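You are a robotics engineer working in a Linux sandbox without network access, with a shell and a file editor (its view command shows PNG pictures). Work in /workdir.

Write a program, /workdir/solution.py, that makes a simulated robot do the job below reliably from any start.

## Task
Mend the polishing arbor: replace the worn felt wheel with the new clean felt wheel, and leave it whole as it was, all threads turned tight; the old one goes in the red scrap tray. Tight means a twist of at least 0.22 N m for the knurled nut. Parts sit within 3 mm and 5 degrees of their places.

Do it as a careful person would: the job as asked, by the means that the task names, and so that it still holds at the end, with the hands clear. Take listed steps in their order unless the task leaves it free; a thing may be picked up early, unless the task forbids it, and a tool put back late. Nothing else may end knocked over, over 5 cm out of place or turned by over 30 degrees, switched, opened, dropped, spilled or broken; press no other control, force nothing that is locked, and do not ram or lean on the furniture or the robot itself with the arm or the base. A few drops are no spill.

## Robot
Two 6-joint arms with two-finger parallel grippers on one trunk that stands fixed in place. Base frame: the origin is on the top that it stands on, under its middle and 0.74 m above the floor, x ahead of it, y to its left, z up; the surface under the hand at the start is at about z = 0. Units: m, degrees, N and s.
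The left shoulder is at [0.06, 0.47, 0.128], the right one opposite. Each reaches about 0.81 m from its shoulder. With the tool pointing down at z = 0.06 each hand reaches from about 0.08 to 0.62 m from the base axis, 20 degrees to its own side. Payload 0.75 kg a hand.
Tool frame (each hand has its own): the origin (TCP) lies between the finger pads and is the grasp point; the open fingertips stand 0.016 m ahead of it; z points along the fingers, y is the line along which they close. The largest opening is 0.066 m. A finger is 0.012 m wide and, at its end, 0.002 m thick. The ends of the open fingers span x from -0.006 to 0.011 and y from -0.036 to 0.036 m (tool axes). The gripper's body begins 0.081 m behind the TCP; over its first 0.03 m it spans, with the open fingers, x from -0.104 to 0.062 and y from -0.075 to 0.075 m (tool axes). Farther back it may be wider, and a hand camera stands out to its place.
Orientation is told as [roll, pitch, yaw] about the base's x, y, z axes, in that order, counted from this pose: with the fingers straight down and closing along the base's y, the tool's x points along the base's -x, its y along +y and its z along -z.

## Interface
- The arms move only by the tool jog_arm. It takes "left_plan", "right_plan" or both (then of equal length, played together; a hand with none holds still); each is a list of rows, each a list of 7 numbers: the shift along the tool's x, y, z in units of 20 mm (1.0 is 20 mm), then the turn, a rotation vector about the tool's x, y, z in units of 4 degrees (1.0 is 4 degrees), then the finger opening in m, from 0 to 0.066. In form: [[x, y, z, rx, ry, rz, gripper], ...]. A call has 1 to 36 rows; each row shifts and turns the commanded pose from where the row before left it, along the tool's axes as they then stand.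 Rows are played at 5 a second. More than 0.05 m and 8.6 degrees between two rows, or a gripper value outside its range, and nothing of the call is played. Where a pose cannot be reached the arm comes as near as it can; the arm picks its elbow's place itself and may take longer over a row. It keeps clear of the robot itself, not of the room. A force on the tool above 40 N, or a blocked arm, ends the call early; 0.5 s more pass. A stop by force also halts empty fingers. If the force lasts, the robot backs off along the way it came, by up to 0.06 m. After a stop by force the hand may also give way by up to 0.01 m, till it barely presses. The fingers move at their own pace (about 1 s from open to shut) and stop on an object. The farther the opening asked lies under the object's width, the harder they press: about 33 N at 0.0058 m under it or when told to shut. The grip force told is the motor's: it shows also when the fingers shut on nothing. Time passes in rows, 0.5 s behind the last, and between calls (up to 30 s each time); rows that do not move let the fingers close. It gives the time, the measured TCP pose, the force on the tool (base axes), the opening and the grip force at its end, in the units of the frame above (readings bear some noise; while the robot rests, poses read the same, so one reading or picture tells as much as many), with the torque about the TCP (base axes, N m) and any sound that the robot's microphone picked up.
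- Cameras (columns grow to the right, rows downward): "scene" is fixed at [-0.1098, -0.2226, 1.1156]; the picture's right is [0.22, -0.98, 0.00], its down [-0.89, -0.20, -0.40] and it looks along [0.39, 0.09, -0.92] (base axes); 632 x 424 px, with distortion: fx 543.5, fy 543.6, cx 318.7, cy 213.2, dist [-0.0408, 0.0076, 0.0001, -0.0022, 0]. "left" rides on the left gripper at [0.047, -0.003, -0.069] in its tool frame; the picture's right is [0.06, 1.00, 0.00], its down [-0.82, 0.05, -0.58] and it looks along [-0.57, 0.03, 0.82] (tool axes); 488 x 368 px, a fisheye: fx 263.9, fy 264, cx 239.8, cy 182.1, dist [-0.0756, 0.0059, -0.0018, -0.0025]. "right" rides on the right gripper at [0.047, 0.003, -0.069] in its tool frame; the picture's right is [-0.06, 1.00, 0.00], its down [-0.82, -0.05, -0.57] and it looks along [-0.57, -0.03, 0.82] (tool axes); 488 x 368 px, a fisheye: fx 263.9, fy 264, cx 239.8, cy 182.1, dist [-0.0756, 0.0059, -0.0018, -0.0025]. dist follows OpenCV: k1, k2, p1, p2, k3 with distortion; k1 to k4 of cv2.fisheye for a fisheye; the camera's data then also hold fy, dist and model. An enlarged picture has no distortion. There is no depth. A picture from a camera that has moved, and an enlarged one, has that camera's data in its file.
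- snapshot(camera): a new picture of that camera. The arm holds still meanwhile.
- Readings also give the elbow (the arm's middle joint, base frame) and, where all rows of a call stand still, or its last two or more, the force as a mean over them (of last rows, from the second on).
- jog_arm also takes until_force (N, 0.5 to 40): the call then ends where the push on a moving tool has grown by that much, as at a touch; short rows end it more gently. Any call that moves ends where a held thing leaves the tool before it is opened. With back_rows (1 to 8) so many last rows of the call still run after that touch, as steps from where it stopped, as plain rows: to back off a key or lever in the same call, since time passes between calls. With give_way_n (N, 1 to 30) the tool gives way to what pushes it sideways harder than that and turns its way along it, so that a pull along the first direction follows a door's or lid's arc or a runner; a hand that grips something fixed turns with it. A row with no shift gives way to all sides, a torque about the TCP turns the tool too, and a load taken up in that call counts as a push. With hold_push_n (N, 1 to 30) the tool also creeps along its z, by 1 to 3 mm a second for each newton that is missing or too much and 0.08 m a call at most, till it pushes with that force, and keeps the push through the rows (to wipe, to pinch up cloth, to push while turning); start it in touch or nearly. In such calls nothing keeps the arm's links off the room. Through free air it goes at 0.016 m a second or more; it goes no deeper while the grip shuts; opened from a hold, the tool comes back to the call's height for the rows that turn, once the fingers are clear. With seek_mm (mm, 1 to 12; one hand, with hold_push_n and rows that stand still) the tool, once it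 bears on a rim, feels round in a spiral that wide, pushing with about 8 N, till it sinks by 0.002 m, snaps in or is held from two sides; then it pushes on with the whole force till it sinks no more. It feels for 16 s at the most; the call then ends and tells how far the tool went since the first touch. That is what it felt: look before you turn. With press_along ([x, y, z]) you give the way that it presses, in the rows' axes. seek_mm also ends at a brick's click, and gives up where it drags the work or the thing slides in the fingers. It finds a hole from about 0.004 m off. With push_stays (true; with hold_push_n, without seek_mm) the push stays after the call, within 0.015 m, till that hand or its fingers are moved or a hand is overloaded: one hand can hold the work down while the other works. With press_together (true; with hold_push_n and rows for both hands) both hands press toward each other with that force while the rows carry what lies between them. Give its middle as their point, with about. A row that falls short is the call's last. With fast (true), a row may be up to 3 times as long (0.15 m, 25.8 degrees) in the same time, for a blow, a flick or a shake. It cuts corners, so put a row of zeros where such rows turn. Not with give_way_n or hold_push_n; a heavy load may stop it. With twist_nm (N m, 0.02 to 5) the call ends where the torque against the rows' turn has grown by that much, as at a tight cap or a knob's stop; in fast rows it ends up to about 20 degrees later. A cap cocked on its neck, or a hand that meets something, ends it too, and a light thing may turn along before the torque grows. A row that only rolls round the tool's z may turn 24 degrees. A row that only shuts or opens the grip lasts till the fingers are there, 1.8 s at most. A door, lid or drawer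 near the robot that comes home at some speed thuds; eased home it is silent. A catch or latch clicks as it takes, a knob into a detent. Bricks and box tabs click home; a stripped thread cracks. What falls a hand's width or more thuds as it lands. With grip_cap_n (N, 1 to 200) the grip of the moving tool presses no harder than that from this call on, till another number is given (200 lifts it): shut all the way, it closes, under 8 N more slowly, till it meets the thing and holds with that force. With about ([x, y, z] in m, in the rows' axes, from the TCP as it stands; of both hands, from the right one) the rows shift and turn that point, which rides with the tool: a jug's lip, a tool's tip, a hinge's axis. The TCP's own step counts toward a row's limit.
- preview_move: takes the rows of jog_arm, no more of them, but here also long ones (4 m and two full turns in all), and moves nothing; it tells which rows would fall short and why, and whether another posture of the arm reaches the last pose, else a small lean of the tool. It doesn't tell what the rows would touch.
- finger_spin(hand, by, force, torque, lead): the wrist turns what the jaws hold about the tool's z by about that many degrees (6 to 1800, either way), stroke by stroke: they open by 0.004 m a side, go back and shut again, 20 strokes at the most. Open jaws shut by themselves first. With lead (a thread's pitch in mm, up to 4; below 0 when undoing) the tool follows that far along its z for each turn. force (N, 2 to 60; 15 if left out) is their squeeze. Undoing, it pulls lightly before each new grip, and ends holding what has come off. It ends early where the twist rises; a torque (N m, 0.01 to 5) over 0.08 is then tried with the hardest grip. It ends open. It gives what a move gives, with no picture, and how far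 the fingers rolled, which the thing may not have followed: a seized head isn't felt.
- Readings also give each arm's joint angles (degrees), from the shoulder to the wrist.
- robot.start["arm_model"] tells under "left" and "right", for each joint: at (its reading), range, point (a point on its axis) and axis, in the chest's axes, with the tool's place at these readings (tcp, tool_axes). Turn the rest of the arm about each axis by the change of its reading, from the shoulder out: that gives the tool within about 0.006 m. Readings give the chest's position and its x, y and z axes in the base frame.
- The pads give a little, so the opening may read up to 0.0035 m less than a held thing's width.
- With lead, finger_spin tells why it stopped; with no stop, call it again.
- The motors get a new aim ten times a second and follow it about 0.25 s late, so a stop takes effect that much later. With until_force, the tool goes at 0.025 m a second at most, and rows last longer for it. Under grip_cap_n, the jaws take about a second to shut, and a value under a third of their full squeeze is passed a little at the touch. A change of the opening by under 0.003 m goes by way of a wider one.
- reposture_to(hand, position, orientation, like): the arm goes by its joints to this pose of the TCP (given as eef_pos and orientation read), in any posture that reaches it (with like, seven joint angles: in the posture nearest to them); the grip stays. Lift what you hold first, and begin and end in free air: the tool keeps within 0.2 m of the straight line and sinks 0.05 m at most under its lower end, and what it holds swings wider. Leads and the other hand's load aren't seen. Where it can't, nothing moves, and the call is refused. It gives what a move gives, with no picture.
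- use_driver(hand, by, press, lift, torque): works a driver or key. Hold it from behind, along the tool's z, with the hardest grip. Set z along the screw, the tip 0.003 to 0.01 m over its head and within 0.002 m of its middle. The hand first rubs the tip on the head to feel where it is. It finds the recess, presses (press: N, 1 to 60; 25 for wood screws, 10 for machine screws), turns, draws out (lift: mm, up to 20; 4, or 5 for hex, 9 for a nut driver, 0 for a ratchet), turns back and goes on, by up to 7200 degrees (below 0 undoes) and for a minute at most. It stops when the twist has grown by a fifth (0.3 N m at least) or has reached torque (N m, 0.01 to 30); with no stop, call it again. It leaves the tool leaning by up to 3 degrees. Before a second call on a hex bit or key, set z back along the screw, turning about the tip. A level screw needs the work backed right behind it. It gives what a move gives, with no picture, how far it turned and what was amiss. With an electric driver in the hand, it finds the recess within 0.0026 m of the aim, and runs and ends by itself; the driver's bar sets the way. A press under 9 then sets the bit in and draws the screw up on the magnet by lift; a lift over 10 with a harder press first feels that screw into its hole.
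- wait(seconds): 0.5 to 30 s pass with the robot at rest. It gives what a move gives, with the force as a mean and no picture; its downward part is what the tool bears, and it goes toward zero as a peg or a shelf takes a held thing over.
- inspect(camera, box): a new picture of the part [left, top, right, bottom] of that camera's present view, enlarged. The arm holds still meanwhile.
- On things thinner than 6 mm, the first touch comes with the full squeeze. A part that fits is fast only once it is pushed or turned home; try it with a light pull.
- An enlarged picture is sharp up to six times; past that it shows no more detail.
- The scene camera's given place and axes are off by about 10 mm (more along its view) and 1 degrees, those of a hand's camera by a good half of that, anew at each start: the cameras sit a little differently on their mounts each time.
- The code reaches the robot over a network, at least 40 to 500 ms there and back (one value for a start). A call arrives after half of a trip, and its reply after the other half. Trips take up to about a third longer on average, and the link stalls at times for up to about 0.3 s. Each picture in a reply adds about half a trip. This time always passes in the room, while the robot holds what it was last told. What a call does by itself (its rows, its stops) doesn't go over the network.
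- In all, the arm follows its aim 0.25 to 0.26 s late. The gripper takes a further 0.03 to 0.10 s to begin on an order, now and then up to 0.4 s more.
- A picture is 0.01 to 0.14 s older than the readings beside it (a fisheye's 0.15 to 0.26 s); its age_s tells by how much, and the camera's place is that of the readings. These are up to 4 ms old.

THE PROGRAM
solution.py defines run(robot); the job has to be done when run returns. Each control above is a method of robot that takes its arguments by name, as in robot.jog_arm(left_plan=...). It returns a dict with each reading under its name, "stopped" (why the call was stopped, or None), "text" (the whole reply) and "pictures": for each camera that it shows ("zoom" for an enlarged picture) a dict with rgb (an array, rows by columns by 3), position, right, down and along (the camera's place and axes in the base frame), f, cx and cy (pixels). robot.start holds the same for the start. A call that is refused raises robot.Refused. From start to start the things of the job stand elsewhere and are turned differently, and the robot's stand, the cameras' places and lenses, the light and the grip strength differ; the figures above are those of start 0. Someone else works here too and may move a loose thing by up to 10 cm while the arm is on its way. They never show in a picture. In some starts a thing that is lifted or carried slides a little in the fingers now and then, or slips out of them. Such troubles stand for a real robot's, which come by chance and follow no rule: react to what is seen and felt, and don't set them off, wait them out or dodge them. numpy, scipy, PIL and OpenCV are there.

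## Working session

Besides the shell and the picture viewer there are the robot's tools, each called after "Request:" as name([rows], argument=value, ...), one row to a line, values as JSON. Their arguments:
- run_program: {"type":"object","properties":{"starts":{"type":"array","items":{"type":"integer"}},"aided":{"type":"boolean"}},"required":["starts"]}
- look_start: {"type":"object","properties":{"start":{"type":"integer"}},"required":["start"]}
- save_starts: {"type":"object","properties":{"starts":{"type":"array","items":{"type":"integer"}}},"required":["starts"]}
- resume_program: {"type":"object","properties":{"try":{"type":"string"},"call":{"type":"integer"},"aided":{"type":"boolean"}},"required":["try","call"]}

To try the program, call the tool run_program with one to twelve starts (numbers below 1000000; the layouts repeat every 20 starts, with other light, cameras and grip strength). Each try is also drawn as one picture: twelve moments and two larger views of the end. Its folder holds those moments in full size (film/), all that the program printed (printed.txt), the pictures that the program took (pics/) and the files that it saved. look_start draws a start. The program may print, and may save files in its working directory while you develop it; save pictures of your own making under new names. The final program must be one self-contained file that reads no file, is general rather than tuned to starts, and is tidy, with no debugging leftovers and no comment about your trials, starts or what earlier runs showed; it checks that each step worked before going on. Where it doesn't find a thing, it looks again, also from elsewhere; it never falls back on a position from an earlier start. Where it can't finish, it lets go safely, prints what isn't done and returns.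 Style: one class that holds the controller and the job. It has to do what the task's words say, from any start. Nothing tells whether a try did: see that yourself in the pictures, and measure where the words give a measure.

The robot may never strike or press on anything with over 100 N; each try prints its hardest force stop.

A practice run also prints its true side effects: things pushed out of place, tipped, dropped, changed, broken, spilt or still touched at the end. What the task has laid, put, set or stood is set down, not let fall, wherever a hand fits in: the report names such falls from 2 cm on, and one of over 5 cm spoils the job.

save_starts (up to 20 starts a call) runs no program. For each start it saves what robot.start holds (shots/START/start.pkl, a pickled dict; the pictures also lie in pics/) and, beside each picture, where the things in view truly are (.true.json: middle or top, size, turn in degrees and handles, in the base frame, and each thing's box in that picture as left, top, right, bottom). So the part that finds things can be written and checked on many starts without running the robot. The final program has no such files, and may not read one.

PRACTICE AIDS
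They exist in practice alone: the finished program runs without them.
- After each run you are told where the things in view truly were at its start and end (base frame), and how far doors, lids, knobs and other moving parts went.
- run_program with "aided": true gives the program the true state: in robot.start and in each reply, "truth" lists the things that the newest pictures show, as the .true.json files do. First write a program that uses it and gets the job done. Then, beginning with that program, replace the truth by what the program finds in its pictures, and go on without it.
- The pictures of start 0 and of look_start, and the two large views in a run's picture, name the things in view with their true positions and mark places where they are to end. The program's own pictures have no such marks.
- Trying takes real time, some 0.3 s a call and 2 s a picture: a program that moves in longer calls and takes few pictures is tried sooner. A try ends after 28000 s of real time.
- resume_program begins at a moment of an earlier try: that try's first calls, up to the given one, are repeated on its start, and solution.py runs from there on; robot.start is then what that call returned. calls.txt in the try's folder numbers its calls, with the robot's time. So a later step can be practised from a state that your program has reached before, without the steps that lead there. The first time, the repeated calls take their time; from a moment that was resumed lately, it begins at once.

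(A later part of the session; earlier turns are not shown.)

```bash
cd /workdir && cat dev/p2_ctrl.py
```

```text
class ArborJob:
    """Drives both arms and carries out the repair."""

    def __init__(self, robot):
        self.robot = robot
        self.now = robot.start
        self.at_rest = True
        self.lenses = {name: {k: v for k, v in picture.items() if k != "rgb"}
                       | {"size": picture["rgb"].shape[1::-1]}
                       for name, picture in robot.start["pictures"].items()}
        self.gains = {name: np.ones(3, np.float32) for name in self.lenses}
        self.scene = self.camera_pose(self.lenses["scene"])
        self.places = {}              # the poses of the things that are not in a hand
        self.stack = {"nut": NUT_SEAT, "worn wheel": FLANGE_TOP}  # what is on the spindle, how high
        self.seat = None              # a wheel's pose on the flange, with its holes on the pins
        self.upturned = False         # whether the nut last showed its underside
        self.bench = None             # a picture of the whole bench
        self.arms = {}
        for hand in HANDS:
            model = robot.start["arm_model"][hand]
            chest = np.array(robot.start["chest position"])
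            self.arms[hand] = SimpleNamespace(
                zero=rad(model["at"])[JOINTS], limits=rad(model["range"])[JOINTS],
                points=np.array(model["point"])[JOINTS] + chest,
                axes=np.array(model["axis"])[JOINTS],
                tool=pose(model["tcp"] + chest,
                          Rotation.from_matrix(np.transpose(model["tool_axes"])).as_matrix()),
                mount=inv(self.reading(hand)) @ self.camera_pose(self.lenses[hand]),
                command=self.reading(hand), opening=OPEN,
                load=None,            # the thing that it is handling
                held=None,            # that thing's pose in the tool's frame, while it is gripped
                sag=np.zeros(6),      # by how much each joint's command has to lead it at rest
                error=np.zeros(6))    # from the tool's pose as read to its pose as seen

    # ------------------------------------------------------------ readings and the arm's model

    def reading(self, hand):
        angles = Rotation.from_euler("xyz", self.now[hand + "_orientation"], degrees=True)
        return pose(self.now[hand + "_eef_pos"], angles.as_matrix() @ DOWN)

    def tool(self, hand):
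        """The tool's pose, corrected by what the hand's camera last saw."""
        return nudged(self.reading(hand), self.arms[hand].error)

    def joints(self, hand):
        return rad(self.now[hand + "_joint angles"])[JOINTS]

    def gap(self, hand):
        return self.now[hand + "_finger_gap"]

    def push(self, hand):
        """The upward force on the tool."""
        return self.now[hand + "_contact_force"][2]

    def twist(self, hand):
        """The torque that resists a clockwise turn of the tool."""
        return -self.reading(hand)[:3, 2] @ self.now[hand + "_wrist_torque"]

    def stretch(self, hand, T):
        """How far the wrist is from the shoulder with the tool at this pose."""
        return norm(apply(T, [0, 0, -0.2]) - self.arms[hand].points[1])

    def bearing(self, hand, position):
        """The direction and the level distance from the hand's shoulder."""
        x, y = (position - self.arms[hand].points[1])[:2]
        return np.arctan2(y, x), np.hypot(x, y)

    def forward(self, hand, joints):
        """The tool's pose and Jacobian at these joint angles."""
        arm, T, axes, points = self.arms[hand], np.eye(4), [], []
        for axis, point, angle in zip(arm.axes, arm.points, joints - arm.zero):
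            axes.append(T[:3, :3] @ axis)
            points.append(apply(T, point))
            R = cv2.Rodrigues(axis * angle)[0]
            T = T @ pose(point - R @ point, R)
        T = T @ arm.tool
        return T, np.c_[np.cross(axes, T[:3, 3] - points), axes].T

    def inverse(self, hand, goal, joints):
        """Joint angles for a pose, found from nearby ones, and the Jacobian there."""
        for _ in range(20):
            T, J = self.forward(hand, joints)
            step = np.linalg.solve(J.T @ J + 1e-6 * np.eye(6), J.T @ difference(goal, T))
            joints = joints + step / max(1, norm(step) / 0.3)
            if norm(step) < 1e-4:
                break
        return joints, J

    def friction(self, hand):
        """How far each joint's command must lead it, beyond its sag, before it moves."""
        reach = self.bearing(hand, self.reading(hand)[:3, 3])[1]
        return rad([0.1, 1.4 * reach, 0.22, 0.15, 0.12, 0.15])

    # ------------------------------------------------------------ motion

    def path(self, hand, start, goal, count):
        """Poses on a straight line, eased at the ends, turning the way the wrist can."""
        ends = []
        for T in (start, goal):
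            axes = T[:3, :3] @ DOWN
            heading = self.bearing(hand, T[:3, 3])[0]
            yaw = heading + wrap(yaw_of(axes) - heading)
            ends.append(np.r_[T[:3, 3], yaw, turn_vector(yawed(-yaw) @ axes)])
        span = ends[1] - ends[0]
        count = int(max(count, np.ceil(1.4 * norm(span[3:]) / rad(7.5))))
        t = np.arange(1, count + 1) / count
        between = ends[0] + np.outer(t - 0.4 * np.sin(2 * np.pi * t) / (2 * np.pi), span)
        return [pose(x[:3], yawed(x[3]) @ turn(x[4:]) @ DOWN) for x in between]

    def play(self, hand, commands, **options):
        """Send commanded poses as rows.  Returns why the arm stopped early, if it did."""
        arm = self.arms[hand]
        for first in range(0, len(commands), 36):
            rows = []
            for T in commands[first:first + 36]:
                step = inv(arm.command) @ T
                rows.append([*map(float, step[:3, 3] / 0.02),
                             *map(float, turn_vector(step[:3, :3]) / rad(4)), arm.opening])
                arm.command = T
            self.now, self.at_rest = self.robot.jog_arm(**{hand + "_plan": rows}, **options), False
            if self.now["stopped"]:
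                arm.command = self.reading(hand)
                break
        if arm.held is not None and abs(self.gap(hand) - THINGS[arm.load].width) > 0.005:
            arm.held = None
            raise Setback(f"the {arm.load} slipped out of the fingers")
        return self.now["stopped"]

    def move(self, hand, goal, speed=0.12, free=True, **options):
        """Go straight to a pose, each joint's command leading it by its sag and friction."""
        arm, start = self.arms[hand], self.reading(hand)
        goal = nudged(goal, -arm.error)
        joints = self.inverse(hand, start, self.joints(hand))[0]
        band, commands = self.friction(hand), []
        path = self.path(hand, start, goal, max(1, np.ceil(5 * norm(difference(goal, start)[:3]) / speed)))
        for T in path:
            ahead, J = self.inverse(hand, T, joints)
            side = np.clip((ahead - joints) * len(path) / rad(0.08), -1, 1)
            commands.append(nudged(T, J @ (arm.sag + side * band)))
            joints = ahead
        stopped = self.play(hand, commands + commands[-1:] * (len(path) > 3), **options)
        if free and not stopped and self.stretch(hand, goal) < REACH + 0.04:
            short = np.linalg.solve(J.T @ J + 1e-4 * np.eye(6), J.T @ difference(goal, self.reading(hand)))
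            arm.sag += 0.6 * np.clip(short, -0.03, 0.03)
        return stopped

    def settle(self, hand, goal, within=0.0005, speed=0.06, tries=8):
        """Move, and correct until the readings are at the pose."""
        for _ in range(tries):
            stopped = self.move(hand, goal, speed)
            miss = difference(goal, self.tool(hand))
            if stopped or (norm(miss[:2]) < within and abs(miss[2]) < 2 * within
                           and norm(miss[3:]) < 20 * within):
                return stopped
        return None

    def grip(self, hand, opening, **options):
        self.arms[hand].opening = float(opening)
        self.play(hand, [self.arms[hand].command] * 3, **options)
        return self.gap(hand)

    # ------------------------------------------------------------ cameras

    @staticmethod
    def camera_pose(lens):
        axes = np.column_stack([lens["right"], lens["down"], lens["along"]])
        return pose(lens["position"], Rotation.from_matrix(axes).as_matrix())

    def eye(self, name):
        return self.tool(name) @ self.arms[name].mount if name in HANDS else self.scene

    def fingers(self, hand, length=1.0):
        """Both fingers' outlines in the tool's frame."""
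        outline = FINGER.copy()
        outline[[0, 4]] += (FINGER[[0, 4]] - FINGER[[1, 3]]) * (length - 1)
        outline[:, 1] += self.gap(hand) / 2
        return [outline[::-1], outline * [1, -1, 1]]

    def look(self, name, points=None):
        """An undistorted picture, enlarged to hold the given points."""
        if not self.at_rest:  # pictures lag behind the readings
            self.now, self.at_rest = self.robot.wait(seconds=0.5), True
        lens, camera = self.lenses[name], self.eye(name)
        size = np.array(lens["size"])
        box = np.array([0, 0, *size]) if name == "scene" else np.r_[0.14, 0, 0.86, 0.75] * [*size, *size]
        if points is not None:
            p = apply(inv(camera), points)
            off_axis = norm(p[:, :2], axis=1) + 1e-9
            angle = np.arctan2(off_axis, p[:, 2])
            radius = (angle * (1 + lens["dist"][0] * angle ** 2) if lens["model"] == "fisheye"
                      else np.tan(np.minimum(angle, 1.2)))
            pixels = p[:, :2] * (lens["f"] * radius / off_axis)[:, None] + [lens["cx"], lens["cy"]]
            low = np.clip(pixels.min(axis=0) - 10, box[:2], box[2:] - 60)
            box = np.r_[low, np.clip(pixels.max(axis=0) + 10, low + 60, box[2:])]
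        picture = self.robot.inspect(camera=name, box=[int(x) for x in box])["pictures"]["zoom"]
        image = cv2.GaussianBlur(picture["rgb"].astype(np.float32), (0, 0), 0.8)
        wood = colours(image * self.gains[name])["wood"]
        if wood.mean() > 0.15:
            self.gains[name] = (WOOD / np.median(image[wood], axis=0)).astype(np.float32)
        view = SimpleNamespace(name=name, image=image * self.gains[name], camera=camera,
                               f=picture["f"], centre=np.array([picture["cx"], picture["cy"]]))
        view.hidden = cover(view, [apply(self.tool(name), finger) for finger in self.fingers(name, 2.6)]
                            if name in HANDS else [], 4)
        return prepare(view)

    def calibrate(self, hand):
        """Find how the camera really sits on the hand, from the open fingers in its picture."""
        view = self.look(hand, apply(self.tool(hand), np.vstack(self.fingers(hand, 1.3) + [[0.02, 0, TIP]])))
        view.hidden[:] = False
        arm, tool = self.arms[hand], self.tool(hand)
        shape = [Outline("finger", points, (-0.6, -0.6, -0.3)) for points in self.fingers(hand)]
        shifts = (0, 0, 0), (0.006, 0, 0), (-0.006, 0, 0), (0, 0.006, 0), (0, -0.006, 0)
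        best = best_of(fit(view, shape, tool @ pose(shift), 30, (0.01, 0.01, 0.01)) for shift in shifts)
        if best.score > 0.7:
            arm.mount = inv(best.pose) @ view.camera
        return best.score > 0.7

    def anchor(self, name, seen, known):
        """Correct a camera's pose so that a thing it has seen is where it is known to be."""
        if name in HANDS:
            self.arms[name].error = difference(known @ inv(seen) @ self.tool(name), self.reading(name))
        else:
            self.scene = known @ inv(seen) @ self.scene
```

```bash
cd /workdir && cat dev/p3_job.py
```

```text
    # ------------------------------------------------------------ getting about

    def facing(self, hand, position, lean=0.0):
        return tool_axes(self.bearing(hand, position)[0], lean)

    def suits(self, hand, T, margin=0.0):
        """Whether the hand can work at this pose and rise from it, its body clear of the arbor."""
        middle = apply(inv(T) @ self.places["arbor"], 0.085 * UP)
        return (norm(middle - np.clip(middle, *BODY)) > 0.06 - margin
                and self.stretch(hand, raised(T, 0.07)) < REACH + margin)

    def posture(self, position, poses, hands=HANDS):
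        """The hand and its most upright axes at a position for which all of poses(hand, axes) suit."""
        for lean in LEANS:
            for swing in SWINGS:
                for hand in sorted(hands, key=lambda hand: self.bearing(hand, position)[1]):
                    axes = yawed(swing) @ self.facing(hand, position, lean)
                    if all(self.suits(hand, T) for T in poses(hand, axes)):
                        return hand, axes
        raise Trouble("the work is out of reach")

    def travel(self, hand, goal):
        """Go to a pose, by way of a height at which the hand and its load clear the work."""
        here, stations = self.tool(hand), [goal]
        if norm((goal - here)[:2, 3]) > 0.02 or norm(difference(goal, here)[3:]) > rad(15):
            stations[:0] = [raised(T, CLEAR - T[2, 3]) for T in (here, goal) if T[2, 3] < CLEAR - 0.005]
        for T in stations:
            if self.move(hand, T):
                raise Setback("the hand met something on its way")

    def park(self, hand):
        shoulder = self.arms[hand].points[1]
        position = np.array([shoulder[0] + 0.2, 0.9 * shoulder[1], 0.24])
        if norm(position - self.tool(hand)[:3, 3]) > 0.03:
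            self.travel(hand, pose(position, self.facing(hand, position)))

    def roll(self, hand, angle, rise=0.0, step=rad(22), **options):
        """Turn the upright tool anticlockwise about its own axis, rising as it goes."""
        start, count = self.arms[hand].command, max(1, int(np.ceil(abs(angle) / step - 1e-6)))
        return self.play(hand, [start @ pose(-UP * rise * k / count, yawed(-angle * k / count))
                                for k in range(1, count + 1)], **options)

    def wrist_roll(self, hand):
        T = self.reading(hand)
        return wrap(yaw_of(T[:3, :3] @ DOWN) - self.bearing(hand, T[:3, 3])[0])

    # ------------------------------------------------------------ finding things

    def thing(self, name):
        """A thing's description; the arbor's is put together from what is on it."""
        if name != "arbor":
            return THINGS[name]
        if not self.stack:
            return Thing(SPINDLE + PLATE, "plate")
        shape = [] if "nut" in self.stack else [STUD]
        for part in sorted(self.stack, key=self.stack.get, reverse=True):
            shape += placed(THINGS[part].shape, pose(UP * self.stack[part]))
        return Thing(shape + PLATE, "hub")

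    def note(self, name, T):
        """Keep where a loose thing is, or with None that it has been taken up."""
        self.stack.pop(name, None)
        self.places.pop(name, None)
        if T is not None:
            self.places[name] = T
            if norm((T - self.places["arbor"])[:2, 3]) < 0.008:
                self.stack[name] = FLANGE_TOP if abs(T[2, 3] - FLANGE_TOP) < 0.004 else T[2, 3]

    def look_past(self, camera, name, points=None):
        """A picture for finding a thing, in which whatever else the hand holds is masked out."""
        view = self.look(camera, points)
        arm = self.arms.get(camera)
        if arm and arm.held is not None and arm.load != name:
            held = placed(THINGS[arm.load].shape, self.tool(camera) @ arm.held)
            view.hidden |= cover(view, [part.points for part in held], 5)
        return view

    def examine(self, camera, name, guess, slack=(0.02, 0.1, 0.1)):
        """The pose of a thing that is close to where it is expected, or None."""
        shape = self.thing(name).shape
        view = self.look_past(camera, name, apply(guess, points_of(shape)))
        result = register(view, shape, guess, slack)
        if name.endswith("wheel") and convincing(view, result):
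            result = fit(view, HUB_HOLES + shape, turned_to_holes(view, result.pose), 6, slack)
        if name == "nut" and camera in HANDS:
            other = best_of(register(view, UPTURNED_NUT, T, slack)
                            for T in (guess, result.pose @ pose(UP * (NUT_HEIGHT - KNURL))))
            if convincing(view, other):
                self.upturned, result = True, other
            elif convincing(view, result):
                self.upturned = False
        return result.pose if convincing(view, result) else None

    def find(self, camera, name, guess):
        """The pose of a thing that is anywhere in a camera's view at about the guess's height, or None."""
        shape, marker = self.thing(name)[:2]
        view = self.look_past(camera, name)
        reach, slack = (12, (0.02, 0.02, 0.5)) if camera == "scene" else (30, (0.02, 0.1, 0.5))
        for start in candidates(view, shape, guess, marker):
            yaws = rad([0, 45, 90, 135] if name in ("arbor", "tray") else [0])
            rough = best_of(fit(view, shape, start @ pose(axes=yawed(yaw)), reach, slack, by_colour=True)
                            for yaw in yaws)
            if rough.fill > 0.3 and rough.score > 0.2:
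                seen = self.examine(camera, name, rough.pose, slack)
                if seen is not None and abs(seen[2, 3] - guess[2, 3]) < (0.06 if camera == "scene" else 0.03):
                    return seen
        return None

    def observe(self, hand, name, guess=None):
        """Look from a hand: at a loose thing to learn its place, at the arbor to learn the hand's error."""
        known = self.places[name] if guess is None else guess
        seen = self.examine(hand, name, known)
        if seen is None:
            seen = self.find(hand, name, known)
        if seen is None:
            return False
        if name != "arbor":
            self.note(name, seen)
        elif abs(yaw_of(seen[:3, :3] @ known[:3, :3].T)) < np.pi / 2:
            self.anchor(hand, seen, known)
        else:
            self.anchor(hand, seen @ pose(axes=yawed(np.pi)), known)
        return True

    def search(self, name):
        """Find a thing anywhere on the bench: with the scene camera, or else with the hands' own."""
        for hand in HANDS:
            self.park(hand)
        if name in self.stack and self.examine("scene", name, self.places[name]) is not None:
            return
        for camera, lookout in [("scene", None)] + LOOKOUTS + [("scene", None)]:
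            if lookout:
                self.travel(camera, pose(lookout, tool_axes(0)))
            seen = self.find(camera, name, np.eye(4))
            eye = self.eye(camera)[:3, 3]
            if lookout:
                self.park(camera)
            if seen is not None:
                foot = eye + (seen[:3, 3] - eye) * eye[2] / (eye[2] - seen[2, 3])
                self.places[name] = pose(foot, levelled(seen)[:3, :3])
                if name != "arbor":
                    self.note(name, self.places[name])
                elif camera == "scene":
                    self.anchor(camera, seen, self.places[name])
                return
        raise Trouble(f"the {name} is nowhere to be seen")

    def locate(self, hand):
        """See where the thing is that the fingers have just let go of, or lost."""
        name, arbor, here = self.arms[hand].load, self.places["arbor"], self.tool(hand)
        guesses = [self.places[name]] if name in self.places else []
        if norm((here - arbor)[:2, 3]) < 0.1:
            guesses += [raised(arbor, height) for height in THINGS[name].perches]
        guesses.append(pose(here[:3, 3] * [1, 1, 0]))
        if not any(self.observe(hand, name, guess) for guess in guesses):
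            self.move(hand, raised(here, 0.04))
            if not any(self.observe(hand, name, guess) for guess in guesses):
                self.search(name)
        self.arms[hand].load = None

    def free_spots(self, hand):
        """Bare places on the bench, clear of the work and within easy reach, the best first."""
        arbor, spots = self.places["arbor"][:3, 3], []
        keep_off = [(np.zeros(3), 0.2), (arbor, 0.22)] + [(T[:3, 3], 0.18) for T in self.places.values()]
        for x in np.arange(0.08, arbor[0] + 0.03, 0.02):
            for y in np.arange(-0.4, 0.41, 0.02):
                p = np.array([x, y, 0])
                if 0.22 < self.bearing(hand, p)[1] < 0.45:
                    crowding = max(max(room - norm((p - q)[:2]), 0) for q, room in keep_off)
                    spots.append((bareness(self.bench, p) - 10 * crowding - norm(p - arbor), x, y))
        return [np.array([x, y, 0]) for _, x, y in sorted(spots, reverse=True)]

    # ------------------------------------------------------------ handling

    def grasp_pose(self, name, axes, T=None):
        """The tool's pose for holding a thing that stands at T; axes are for one that stands level."""
        T = self.places[name] if T is None else T
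        tips = np.array([[-0.003, 0, TIP], [0.009, 0, TIP]]) @ axes.T
        pad = axes @ PAD
        return (pose(T[:3, 3], T[:3, :3] @ levelled(T)[:3, :3].T)
                @ pose([-pad[0], -pad[1], THINGS[name].floor - tips[:, 2].min()], axes))

    def placing_pose(self, hand, position):
        """The tool's pose for standing what it holds level at a position."""
        T = inv(self.arms[hand].held)
        return pose(position, yawed(self.bearing(hand, position)[0] - yaw_of(T[:3, :3] @ DOWN))) @ T

    def approach(self, hand, name, goal, heights):
        """Come down on goal(), a pose by a thing, looking at the thing from each of these heights."""
        self.park(OTHER[hand])
        stage = 0
        for _ in range(10):
            aim = goal()
            for extra in (0, 0.04):
                self.travel(hand, raised(aim, heights[stage] + extra))
                if self.observe(hand, name):
                    stage = stage + 1 if norm((goal() - aim)[:3, 3]) < 0.02 else 0
                    break
            else:
                if name == "arbor":
                    self.arms[hand].error = np.zeros(6)
                    raise Setback("the hand's camera does not show the arbor")
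                self.search(name)
                stage = 0
            if stage == len(heights):
                return
        raise Setback(f"the hand could not be brought to the {name}")

    def take_hold(self, hand, name):
        arm = self.arms[hand]
        arm.load = name
        if abs(self.grip(hand, 0) - THINGS[name].width) > 0.004:
            raise Setback(f"the fingers did not shut on the {name}")
        arm.held = inv(self.tool(hand)) @ self.places[name]

    def check_hold(self, hand):
        """See how the load really sits in the fingers.  Returns whether it could be made out."""
        arm = self.arms[hand]
        seen = self.examine(hand, arm.load, self.tool(hand) @ arm.held)
        if seen is not None:
            arm.held = inv(self.tool(hand)) @ seen
        return seen is not None

    def pick(self, hand, name, axes):
        """Take a thing up, with the tool in axes()."""
        def goal():
            T = self.grasp_pose(name, axes())
            if not self.suits(hand, T, 0.015):
                raise Setback(f"the {name} has to be taken another way")
            return T

        self.approach(hand, name, goal, (0.07, 0.03, 0))
        grasp = goal()
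        self.settle(hand, grasp)
        self.take_hold(hand, name)
        self.note(name, None)
        if self.move(hand, raised(grasp, 0.07), 0.035, free=False):
            raise Setback(f"the {name} does not lift")

    def grasp(self, name, hands=HANDS):
        """The hand and the axes that get at a thing best."""
        return self.posture(self.places[name][:3, 3], lambda _, axes: [self.grasp_pose(name, axes)], hands)

    def move_aside(self, name, hands=HANDS, spots=None):
        hand, axes = self.grasp(name, hands)
        self.pick(hand, name, lambda: axes)
        self.put_aside(hand, spots)

    def lower(self, hand, goal, push):
        """Come down in steps towards a pose, until the load bears with this force or stalls."""
        heights = [(self.tool(hand) - goal)[2, 3]]
        for height in np.arange(heights[0] - 0.003, -0.025, -0.003):
            stopped = self.move(hand, raised(goal, height), free=False)
            heights.append((self.tool(hand) - goal)[2, 3])
            if stopped or self.push(hand) > push or (len(heights) > 3 and heights[-3] - heights[-1] < 0.0012):
                return
        raise Setback("nothing bears the load")

    def release(self, hand, axes=None):
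        """Stop pressing, open the fingers, lift them clear, turn to these axes and look at the thing."""
        self.arms[hand].held = None
        self.move(hand, self.tool(hand), free=False)
        self.grip(hand, OPEN)
        self.move(hand, raised(self.tool(hand), 0.04), 0.06)
        if axes is not None:
            self.move(hand, pose(self.tool(hand)[:3, 3], axes))
        self.locate(hand)

    def set_down(self, hand, position):
        arm = self.arms[hand]
        self.check_hold(hand)
        goal = self.placing_pose(hand, position)
        self.travel(hand, raised(goal, 0.015))
        self.lower(hand, goal, 9)
        self.note(arm.load, self.tool(hand) @ arm.held)
        self.release(hand)

    def put_aside(self, hand, spots=None):
        """Set the load down on a bare place on the bench."""
        spots = spots or self.free_spots(hand)
        while spots:
            spot = spots[0]
            self.travel(hand, raised(self.placing_pose(hand, spot), 0.07))
            if bareness(self.look_past(hand, "bench"), spot) > 0.8:
                return self.set_down(hand, spot)
            spots = [p for p in spots if norm(p - spot) > 0.1]
        raise Trouble("there is no room on the bench")

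    # ------------------------------------------------------------ the nut

    def nut_hand(self):
        return min(HANDS, key=lambda hand: self.bearing(hand, self.places["arbor"][:3, 3])[1])

    def rise(self):
        """How far over its seat the nut is on the stud."""
        return self.stack["nut"] - NUT_SEAT

    def over_nut(self, hand, roll, T=None):
        """The upright tool's pose for holding the nut at T, with the wrist at this roll."""
        position = (self.places["nut"] if T is None else T)[:3, 3]
        return pose(position + UP * (THINGS["nut"].floor + TIP), yawed(roll) @ self.facing(hand, position))

    def grip_nut(self, hand, roll):
        """Open, wind the wrist to this roll, and grip the nut on the stud."""
        self.arms[hand].held = None
        self.grip(hand, 0.055)
        self.roll(hand, roll - self.wrist_roll(hand))
        self.observe(hand, "nut")
        if "nut" not in self.stack:
            raise Setback("the nut has come off the stud")
        self.settle(hand, self.over_nut(hand, self.wrist_roll(hand)), 0.0008)
        self.take_hold(hand, "nut")

    def turn_nut(self, hand, way, lift=0.0, **options):
        """One stroke up (1) or down (-1) the thread.  Returns why it stopped early, if it did."""
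        travel = np.clip(way * LEAD, -max(self.rise(), 0), LEAD)
        stopped = self.roll(hand, way * STROKE, travel + lift, **options)
        self.note("nut", raised(self.places["nut"], 0 if stopped else travel))
        return stopped

    def lifts_off(self, hand):
        """Try the nut with a light pull."""
        here = self.tool(hand)
        for height in (0.008, 0.012, 0.016):
            self.move(hand, raised(here, height), free=False)
            if self.push(hand) < -13:
                break
            if (self.tool(hand) - here)[2, 3] > 0.005:
                self.note("nut", None)
                return True
        self.move(hand, here, free=False)
        return False

    def unscrew_nut(self, hand):
        self.approach(hand, "arbor", lambda: self.over_nut(hand, 0), (0.03, 0))
        for _ in range(14):
            self.grip_nut(hand, -STROKE / 2)
            ending = self.rise() + LEAD > THREAD - 0.002
            self.turn_nut(hand, 1, 0.004 * ending)
            if ending and self.lifts_off(hand):
                self.move(hand, raised(self.tool(hand), 0.025), 0.05)
                self.roll(hand, -self.wrist_roll(hand))
                return
        raise Trouble("the nut does not come off")

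    def turn_over(self, hand):
        """Right the upturned nut by way of its rim: take it, lean the hand over, and stand it down."""
        def grasp():
            T = self.places["nut"]
            if tilt_of(T) < rad(45):
                return self.grasp_pose("nut", tool_axes(np.pi, rad(-36)))
            axes = tool_axes(np.arctan2(-T[1, 2], -T[0, 2]))
            return pose(apply(T, UP * KNURL / 2) - axes @ PAD, axes)

        # The leaning hand needs the open bench between the shoulder and the middle.
        arm = self.arms[hand]
        spot = arm.points[1] * [0, 0.45, 0]
        for _ in range(5):
            if norm(self.places["nut"][:3, 3] - spot) > 0.04 and tilt_of(self.places["nut"]) < rad(45):
                self.move_aside("nut", [hand], [spot])
            self.approach(hand, "nut", grasp, (0.05, 0.02, 0))
            if self.upturned:
                start = grasp()
                upright = tool_axes(yaw_of(start[:3, :3] @ DOWN))
                end = pose([*start[:2, 3], 0.027], upright @ turn([0, rad(-50), 0]))
                self.settle(hand, start)
                self.take_hold(hand, "nut")
                self.move(hand, raised(start, 0.025), 0.035, free=False)
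                self.move(hand, raised(end, 0.018))
                self.lower(hand, end, 7)
                self.note("nut", self.tool(hand) @ arm.held)
                self.release(hand, upright)
            if not self.upturned:
                return
        raise Trouble("the nut cannot be turned over")

    def start_nut(self, hand):
        """Bring the nut to the stud and turn it until the thread holds it."""
        arm, top = self.arms[hand], raised(self.places["arbor"], NUT_SEAT + THREAD)
        axes = self.grasp("nut", [hand])[1]
        self.pick(hand, "nut", lambda: axes)
        if self.upturned:
            raise Setback("the nut is upside down")
        self.approach(hand, "arbor", lambda: self.over_nut(hand, 0, top), (0.035,))
        for _ in range(3):
            self.roll(hand, STROKE / 2 - self.wrist_roll(hand))
            goal = self.over_nut(hand, STROKE / 2, top)
            self.approach(hand, "arbor", lambda: goal, (0.015,))
            if not self.check_hold(hand) or norm(arm.held[:2, 3]) > 0.003 or tilt_of(DOWN @ arm.held[:3, :3]) > rad(2.5):
                raise Setback("the nut does not sit square in the fingers")
            goal[:3, 3] += (top - goal @ arm.held)[:3, 3]
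            self.settle(hand, raised(goal, 0.006), 0.0004)
            self.lower(hand, goal, 12)
            self.note("nut", top)
            self.turn_nut(hand, -1, step=rad(8), twist_nm=0.15)
            self.move(hand, self.tool(hand), free=False)
            if not self.lifts_off(hand):
                return
            self.move(hand, raised(goal, 0.015), 0.05)
        raise Setback("the thread does not take")

    def tighten_nut(self, hand):
        drags = []
        for _ in range(14):
            self.grip_nut(hand, STROKE / 2)
            if not self.turn_nut(hand, -1, step=rad(8), twist_nm=0.15):
                drags.append(self.twist(hand))
                continue
            self.observe(hand, "nut")
            if self.rise() > 0.0025:
                self.release(hand)
                self.unscrew_nut(hand)
                raise Setback("the nut binds before it is home")
            drag = np.median(drags) if len(drags) > 2 else 0.08
            for _ in range(12):
                self.roll(hand, rad(-1.5))
                twist = self.twist(hand) - drag
                if twist > TIGHT:
                    break
            if twist > 0.8 * TIGHT:
                self.release(hand)
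                return
        raise Trouble("the nut does not get tight")

    # ------------------------------------------------------------ the job

    def survey(self):
        """Calibrate the hand cameras and find the arbor, the clean wheel and the tray."""
        for hand in HANDS:
            self.park(hand)
        for hand in HANDS:
            lookouts = [position for name, position in LOOKOUTS if name == hand]
            while not self.calibrate(hand):
                if not lookouts:
                    raise Trouble(f"the {hand} camera does not show its fingers")
                self.travel(hand, pose(lookouts.pop(), tool_axes(0)))
        for name in ("arbor", "clean wheel", "tray"):
            self.search(name)
        self.bench = self.look("scene")

        # A hand knows better than the scene camera where the work is as a whole.
        over = self.places["arbor"][:3, 3] + 0.15 * UP
        hand, axes = self.posture(over, lambda _, axes: [pose(over, axes)])
        self.approach(hand, "arbor", lambda: pose(over, axes), (0.07,))
        shift = pose(-self.arms[hand].error[:3] * [1, 1, 0])
        self.arms[hand].error[:2] = 0
        self.scene = self.bench.camera = shift @ self.scene
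        self.places = {name: shift @ T for name, T in self.places.items()}
        self.places |= {name: raised(self.places["arbor"], height) for name, height in self.stack.items()}

    def remove_nut(self):
        """Leave the nut on the open bench, where its hand can take it from straight above."""
        hand = self.nut_hand()
        if "nut" in self.stack:
            self.unscrew_nut(hand)
            self.put_aside(hand)
        elif (self.places["nut"][2, 3] > 0.03 or norm((self.places["nut"] - self.places["tray"])[:2, 3]) < 0.1
              or tilt_of(self.grasp("nut", [hand])[1] @ DOWN) > rad(1)):
            self.move_aside("nut", [hand])

    def scrap_worn_wheel(self):
        name = "worn wheel"

        def poses(hand, axes):
            tray = self.places["tray"][:3, 3]
            return [self.grasp_pose(name, axes),
                    self.grasp_pose(name, self.facing(hand, tray, tilt_of(axes @ DOWN)), pose(tray))]

        def in_tray():
            T = self.placing_pose(hand, self.places["tray"][:3, 3] * [1, 1, 0])
            if not self.suits(hand, T, 0.02):
                raise Setback("the tray has to be reached another way")
            return T

        hand, axes = self.posture(self.places[name][:3, 3], poses)
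        if self.seat is None:
            above = self.grasp_pose(name, axes)
            self.approach(hand, "arbor", lambda: above, (0.07, 0.03))
            if not self.observe(hand, name):
                raise Setback("the worn wheel's pin holes do not show")
            self.seat = pose(self.places["arbor"][:3, 3] + FLANGE_TOP * UP, levelled(self.places[name])[:3, :3])
        self.pick(hand, name, lambda: axes)
        self.check_hold(hand)
        self.approach(hand, "tray", in_tray, (0.06,))
        self.set_down(hand, self.places["tray"][:3, 3] * [1, 1, 0] + 0.004 * UP)
        T = inv(levelled(self.places["tray"])) @ self.places[name]
        if abs(T[:2, 3]).max() > 0.036 or T[2, 3] > 0.018 or tilt_of(T) > rad(10):
            raise Setback("the worn wheel does not lie in the tray")

    def wheel_axes(self, hand, axes):
        """How to hold the clean wheel so that its holes meet the pins once the tool is in these axes."""
        wheel = self.places["clean wheel"]
        heading, yaw = self.bearing(hand, wheel[:3, 3])[0], yaw_of(axes @ DOWN)
        wanted = yaw + yaw_of(wheel[:3, :3] @ self.seat[:3, :3].T)
        return yawed(heading + wrap(wanted - heading, np.pi) - yaw) @ axes

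    def slide_on(self, hand, seat):
        """Lower the wheel down the spindle; ease it where it binds, and turn it to find the pins."""
        arm, goal, height = self.arms[hand], seat, 0.061
        wiggles = list(rad([2.5, -2.5, 5, -5, 7.5, -7.5]))
        self.settle(hand, raised(goal, height) @ inv(arm.held), 0.0004)
        for _ in range(14):
            self.lower(hand, goal @ inv(arm.held), 13)
            self.check_hold(hand)
            before, height = height, (self.tool(hand) @ arm.held - seat)[2, 3]
            if height < 0.003:
                return
            if height < PIN_HEIGHT + 0.003 and before - height < 0.002:
                if not wiggles:
                    break
                goal = seat @ pose(axes=yawed(wiggles.pop(0)))
            self.move(hand, raised(goal, height + 0.003) @ inv(arm.held), free=False)
        raise Setback("the clean wheel does not go down on the flange")

    def mount_clean_wheel(self):
        name = "clean wheel"
        if self.places[name][2, 3] > 0.03:
            self.move_aside(name)
        hand, axes = self.posture(self.seat[:3, 3], lambda hand, axes: [
            self.grasp_pose(name, axes, self.seat), self.grasp_pose(name, self.wheel_axes(hand, axes))])
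        arm, planned = self.arms[hand], self.grasp_pose(name, axes, self.seat)

        # The wheel will hide the spindle, so the hand's error there is taken beforehand.
        self.approach(hand, "arbor", lambda: planned, (0.075, 0.06))
        self.pick(hand, name, lambda: self.wheel_axes(hand, axes))
        self.check_hold(hand)
        self.travel(hand, raised(planned, 0.075))
        if not self.check_hold(hand):
            raise Setback("the clean wheel cannot be made out in the fingers")
        seat = min((self.seat @ pose(axes=yawed(angle)) for angle in (0, np.pi)),
                   key=lambda T: norm(difference(T @ inv(arm.held), planned)))
        self.slide_on(hand, seat)
        self.note(name, self.tool(hand) @ arm.held)
        self.release(hand)
        if self.stack.get(name) != FLANGE_TOP:
            raise Setback("the clean wheel does not lie on the flange")

    def fit_nut(self):
        hand = self.nut_hand()
        if "nut" in self.stack and self.rise() < THREAD - 0.002:
            self.approach(hand, "arbor", lambda: self.over_nut(hand, 0), (0.03, 0))
        else:
            if self.upturned and "nut" not in self.stack:
                self.turn_over(hand)
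            self.remove_nut()
            self.start_nut(hand)
        self.tighten_nut(hand)
        if "nut" not in self.stack or self.rise() > 0.0025:
            raise Setback("the nut is not home")

    def recover(self):
        """Empty the hands after a setback, and find out where what they handled is now."""
        for hand, arm in self.arms.items():
            if arm.held is not None and arm.load not in self.places:
                self.put_aside(hand)
            elif arm.load:
                self.release(hand)

    def attempt(self, step, tries=10):
        for count in range(tries):
            try:
                if count:
                    self.recover()
                return step()
            except Setback as setback:
                print(f"Setback: {setback}.")
        raise Trouble("there were too many setbacks")

    def run(self):
        steps = {"find the parts": self.survey,
                 "take off the nut": self.remove_nut,
                 "put the worn wheel in the tray": self.scrap_worn_wheel,
                 "mount the clean wheel": self.mount_clean_wheel,
                 "put on the nut and tighten it": self.fit_nut}
        try:
            for name in list(steps):
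                self.attempt(steps[name])
                del steps[name]
            print("Done: the clean wheel is on, its nut is tight, and the worn wheel is in the tray.")
        except (Trouble, self.robot.Refused) as trouble:
            print(f"Stopped: {trouble}. Not done: {'; '.join(steps)}.")
        for ending in (self.recover, lambda: self.park("left"), lambda: self.park("right")):
            try:
                self.attempt(ending, 2)
            except (Trouble, self.robot.Refused) as trouble:
                print(f"The hands could not be cleared: {trouble}.")
```

```bash
cd /workdir && cat dev/dbg.py; cat dev/mk.sh dev/final.sh dev/off.sh; cat dev/e10.py dev/e11.py; ls runs | tail -30
```

```text
import pickle, os, sys, types
_m=types.ModuleType('arb'); sys.modules['arb']=_m
for _c in (Thing,Outline): _c.__module__='arb'; setattr(_m,_c.__name__,_c)
np.set_printoptions(precision=4,suppress=True,linewidth=170)
_LOG=[]
def log(*a):
    with open('log.txt','a') as f: _print(*a,file=f)
def say(*a): log(*a); print(*a)
_fit=fit; _N=[0]; _LAST={}
def draw(view,shape,T,col=(0,255,0)):
    if not hasattr(view,'dbg'): view.dbg=np.ascontiguousarray(np.clip(view.image,0,255).astype(np.uint8)[...,::-1])
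    for part in shape:
        if part.weight:
            for u in project(view,apply(T,trace(view,part,T)[0]))[::2]:
                if 0<=u[0]<view.dbg.shape[1]-1 and 0<=u[1]<view.dbg.shape[0]-1: view.dbg[int(u[1]+.5),int(u[0]+.5)]=col
    cv2.imwrite(f'v{view.n:03d}_{view.name}.png',view.dbg)
def fit(view,shape,guess,*a,**k):
    r=_fit(view,shape,guess,*a,**k)
    with open('fits.pkl','ab') as f: pickle.dump((view.n,[p._replace(points=p.points.astype(np.float32)) for p in shape],guess,a,k,r.pose,r.score),f)
    draw(view,shape,r.pose,(0,255,0) if r.score>.6 else (0,0,255))
    log(f'   fit v{view.n}',f'{r.score:.2f}',' '.join(f'{k}:{v:.2f}' for k,v in r.scores.items() if v),'fill %.2f'%r.fill,'moved',fmt(difference(r.pose,guess)))
    return r
def fmt(d): return 'mm %5.1f %5.1f %5.1f deg %5.1f %5.1f %5.1f'%(*(d[:3]*1e3),*np.degrees(d[3:]))
class Spy:
    def __init__(s,r): s._r=r; s.start=r.start; s.Refused=r.Refused; s.n=0; s.job=None
    def __getattr__(s,k):
        f=getattr(s._r,k)
        def g(**a):
            r=f(**a); s.n+=1
            if k not in ('inspect','wait'):
                h=a.get('hand') or ('left' if 'left_plan' in a else 'right')
                o={x:y for x,y in a.items() if 'plan' not in x and x!='hand'}
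                extra=[l for l in r['text'].split('\n') if not l.startswith(('time','left_','right_','chest','left joints','right joints','truth'))and not(l.startswith('stops so far'))]
                if h+'_eef_pos' in r and (s.job is None or extra or o or len(a.get(h+'_plan',[]))!=1): log(f"#{s.n} {r['time']:.0f}s {k[:6]} {h[0]} {len(a.get(h+'_plan',[]))}",o or '',np.array(r[h+'_eef_pos'])*1e3,r[h+'_orientation'],'F',r[h+'_contact_force'],'M',r[h+'_wrist_torque'][2],'g',r[h+'_finger_gap'],r[h+'_grip_force'],' | '.join(extra))
            return r
        return g
class Dev(ArborJob):
    def __init__(s,robot,state=None):
        spy=Spy(robot)
        if state:
            d=pickle.load(open(state,'rb')); spy.n=d.pop('_n'); s.upturned=False; s.__dict__.update(d); s.robot=spy
            if 'left_eef_pos' in robot.start:
                old=s.now;s.now=robot.start
                for h in HANDS:
                    if norm(np.array(old[h+'_eef_pos'])-s.now[h+'_eef_pos'])>0.001 or abs(old[h+'_orientation'][2]-s.now[h+'_orientation'][2])>1: s.resync(h)
        else: super().__init__(spy)
        spy.job=s
    def resync(self, hand):
        J = self.forward(hand, self.joints(hand))[1]
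        self.arms[hand].command = nudged(self.reading(hand), J @ self.arms[hand].sag)
    def note(s,name,T):
        super().note(name,T)
        if T is not None: log('NOTE',name,(T[:3,3]*1e3).round(1),'tilt %.1f yaw %.1f'%(np.degrees(tilt_of(T)),np.degrees(yaw_of(T[:3,:3]))),'stack' if name in s.stack else '','UPTURNED' if name=='nut' and s.upturned else '')
    def recover(s):
        log('RECOVER'); s.save('recover%d'%s.robot.n); super().recover()
    def attempt(s,step,*a):
        log('STEP',step.__name__); super().attempt(step,*a); a or s.save(step.__name__)
    def save(s,tag):
        d={k:v for k,v in s.__dict__.items() if k!='robot'}; d['now']={k:v for k,v in s.now.items() if k!='pictures'}; d['_n']=s.robot.n
        pickle.dump(d,open(f'state_{tag}.pkl','wb')); log('== saved',tag,'at call',s.robot.n)
    def look(s,name,*a,**k):
        b=s.reading(name) if name in HANDS and not s.at_rest else None
        v=super().look(name,*a,**k); v.n=s.robot.n
        if b is not None: log('CREEP',fmt(difference(s.reading(name),b)))
        d=dict(v.__dict__); d['image']=v.image.astype(np.float16); d.pop('colours');d.pop('patches')
        if name in HANDS: d['tool']=s.tool(name); d['gap']=s.gap(name)
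        pickle.dump(d,open(f'v{v.n:03d}.pkl','wb')); draw(v,[],None)
        return v
    def check_hold(s,h):
        old=s.arms[h].held; r=super().check_hold(h); log('HOLD',r,s.arms[h].load,fmt(difference(s.arms[h].held,old)),'pos',(s.arms[h].held[:3,3]*1e3).round(1)); return r
    def lower(s,h,goal,*a,**k):
        s._low=[]; 
        try: r=super().lower(h,goal,*a,**k)
        finally: log('LOWER',s.arms[h].load,' '.join('%.1f/%.0f'%((z-goal[2,3])*1e3,f) for z,f in s._low[-24:])); s._low=None
        return r
    def move(s,h,*a,**k):
        r=super().move(h,*a,**k)
        if getattr(s,'_low',None) is not None: s._low.append((s.tool(h)[2,3],s.now[h+'_contact_force'][2]))
        return r
    def twist(s,h):
        t=super().twist(h); log('TWIST %.2f roll %.0f'%(t,np.degrees(s.wrist_roll(h)))); return t
    def lifts_off(s,h):
        z=s.tool(h)[2,3]; s._low=[]; r=super().lifts_off(h); log('PULL',r,' '.join('%.1f/%.0f'%((a-z)*1e3,f) for a,f in s._low)); s._low=None; return r

def loadview(f):
    v=SimpleNamespace(**pickle.load(open(f,'rb'))); v.image=v.image.astype(np.float32); return prepare(v)

_print=print
def print(*a): log(*a); _print(*a)
def say(*a): print(*a)
#!/bin/bash
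cd /workdir/dev; cat p1_head.py p2_ctrl.py $(ls p3_job.py 2>/dev/null) dbg.py $1 > ../solution.py; python3 -m py_compile ../solution.py
#!/bin/bash
cd /workdir/dev; (cat p1_head.py p2_ctrl.py p3_job.py; printf 'def run(robot):\n    ArborJob(robot).run()\n') > ../solution.py; python3 -m py_compile ../solution.py
#!/bin/bash
# offline test: off.sh script.py
mkdir -p /tmp/off; rm -f /tmp/off/*; cd /workdir/dev; cat p1_head.py p2_ctrl.py $(ls p3_job.py 2>/dev/null) dbg.py $1 > /tmp/off/t.py; cd /tmp/off; python3 t.py
def run(robot):
    Dev(robot).run()
def run(robot):
    s=Dev(robot,'/workdir/runs/021_start7/state_fit_nut.pkl')
    hand=s.nut_hand()
    s.approach(hand,"arbor",lambda: s.over_nut(hand,0),(0.03,0))
    s.grip_nut(hand,0)
    out=[]
    for i in range(30):
        s.roll(hand,rad(1.5))
        out.append('%.0f:%.2f'%(np.degrees(s.wrist_roll(hand)),-s.twist(hand)))
    print(' '.join(out))
    s.release(hand)
021_start9
022_start7
023_start100
023_start101
023_start102
023_start105
023_start109
023_start113
023_start114
023_start115
023_start116
023_start117
023_start118
023_start119
024_start109
024_start115
024_start120
024_start121
025_start122
025_start123
025_start124
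025_start125
025_start126
025_start127
025_start128
025_start129
025_start130
025_start131
025_start132
025_start133
```

```bash
cd /workdir && cat dev/e12.py; for s in 125 128 130; do echo == $s; ls runs/025_start$s | grep -v '^v[0-9]' | tr '\n' ' '; echo; grep -n -E 'Setback|== saved|Stopped' runs/025_start$s/log.txt | head -20; done; cat dev/t39.py
```

```text
class Dev2(Dev):
    def scrap_worn_wheel(s):
        if not getattr(s,'_tested',0):
            s._tested=1; old=s.places['nut']; s.search('nut'); print('SEARCH nut',fmt(difference(s.places['nut'],old)))
        super().scrap_worn_wheel()
def run(robot):
    Dev2(robot).run()
== 125
calls.txt film film.png fits.pkl log.txt pics printed.txt solution.py state_mount_clean_wheel.pkl state_recover155.pkl state_recover178.pkl state_recover357.pkl state_recover454.pkl state_recover527.pkl state_recover638.pkl state_recover733.pkl state_recover841.pkl state_recover96.pkl state_remove_nut.pkl state_scrap_worn_wheel.pkl state_survey.pkl 
57:== saved survey at call 17
165:Setback: the nut slipped out of the fingers.
167:== saved recover96 at call 96
295:Setback: the fingers did not shut on the nut.
297:== saved recover155 at call 155
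328:Setback: the fingers did not shut on the nut.
330:== saved recover178 at call 178
383:== saved remove_nut at call 220
463:== saved scrap_worn_wheel at call 266
539:== saved mount_clean_wheel at call 336
566:Setback: the fingers did not shut on the nut.
568:== saved recover357 at call 357
660:Setback: the thread does not take.
662:== saved recover454 at call 454
741:Setback: the nut does not sit square in the fingers.
743:== saved recover527 at call 527
845:Setback: the thread does not take.
847:== saved recover638 at call 638
942:Setback: the nut does not sit square in the fingers.
944:== saved recover733 at call 733
== 128
calls.txt film film.png fits.pkl log.txt pics printed.txt solution.py state_mount_clean_wheel.pkl state_recover184.pkl state_recover285.pkl state_recover306.pkl state_recover344.pkl state_recover460.pkl state_recover509.pkl state_recover626.pkl state_remove_nut.pkl state_scrap_worn_wheel.pkl state_survey.pkl 
49:== saved survey at call 15
173:== saved remove_nut at call 114
254:== saved scrap_worn_wheel at call 158
304:Setback: the clean wheel slipped out of the fingers.
306:== saved recover184 at call 184
396:== saved mount_clean_wheel at call 265
422:Setback: the nut slipped out of the fingers.
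424:== saved recover285 at call 285
455:Setback: the nut slipped out of the fingers.
457:== saved recover306 at call 306
516:Setback: the nut does not sit square in the fingers.
518:== saved recover344 at call 344
622:Setback: the thread does not take.
624:== saved recover460 at call 460
685:Setback: the nut does not sit square in the fingers.
687:== saved recover509 at call 509
789:Setback: the thread does not take.
790:Stopped: there were too many setbacks. Not done: put on the nut and tighten it.
793:== saved recover626 at call 626
== 130
calls.txt film film.png fits.pkl log.txt pics printed.txt solution.py state_mount_clean_wheel.pkl state_recover248.pkl state_recover345.pkl state_recover389.pkl state_recover425.pkl state_recover525.pkl state_recover562.pkl state_recover98.pkl state_remove_nut.pkl state_scrap_worn_wheel.pkl state_survey.pkl 
49:== saved survey at call 15
158:Setback: the nut slipped out of the fingers.
160:== saved recover98 at call 98
175:== saved remove_nut at call 105
255:== saved scrap_worn_wheel at call 145
355:== saved mount_clean_wheel at call 227
381:Setback: the fingers did not shut on the nut.
383:== saved recover248 at call 248
474:Setback: the thread does not take.
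476:== saved recover345 at call 345
538:Setback: the nut does not sit square in the fingers.
540:== saved recover389 at call 389
585:Setback: the nut slipped out of the fingers.
587:== saved recover425 at call 425
682:Setback: the thread does not take.
684:== saved recover525 at call 525
730:Setback: the nut slipped out of the fingers.
731:Stopped: there were too many setbacks. Not done: put on the nut and tighten it.
734:== saved recover562 at call 562
ax=tool_axes(np.pi); _print(np.allclose(ax@turn([0,rad(-50),0]),tool_axes(np.pi,rad(50)))); _print(tool_axes(np.pi,rad(50)))
d=pickle.load(open('/workdir/runs/025_start130/state_mount_clean_wheel.pkl','rb')); _print(d['_n'])
s=ArborJob.__new__(ArborJob); s.__dict__.update(d)
for hand in HANDS:
    spot=s.arms[hand].points[1]*[0,.45,0]+[0,0,.025]
    q=s.joints(hand)
    T0=pose(spot+[0,0,.15],s.facing(hand,spot)); q=s.inverse(hand,s.forward(hand,q)[0],q)[0]
    for T in s.path(hand,s.forward(hand,q)[0],T0,10): q=s.inverse(hand,T,q)[0]
    for lean in (0,-36,0,50):
        T1=pose(spot,tool_axes(np.pi,rad(lean)))
        for T in s.path(hand,T0,T1,10): q=s.inverse(hand,T,q)[0]
        T0=T1; _print(hand,lean,np.degrees(q).round())
```

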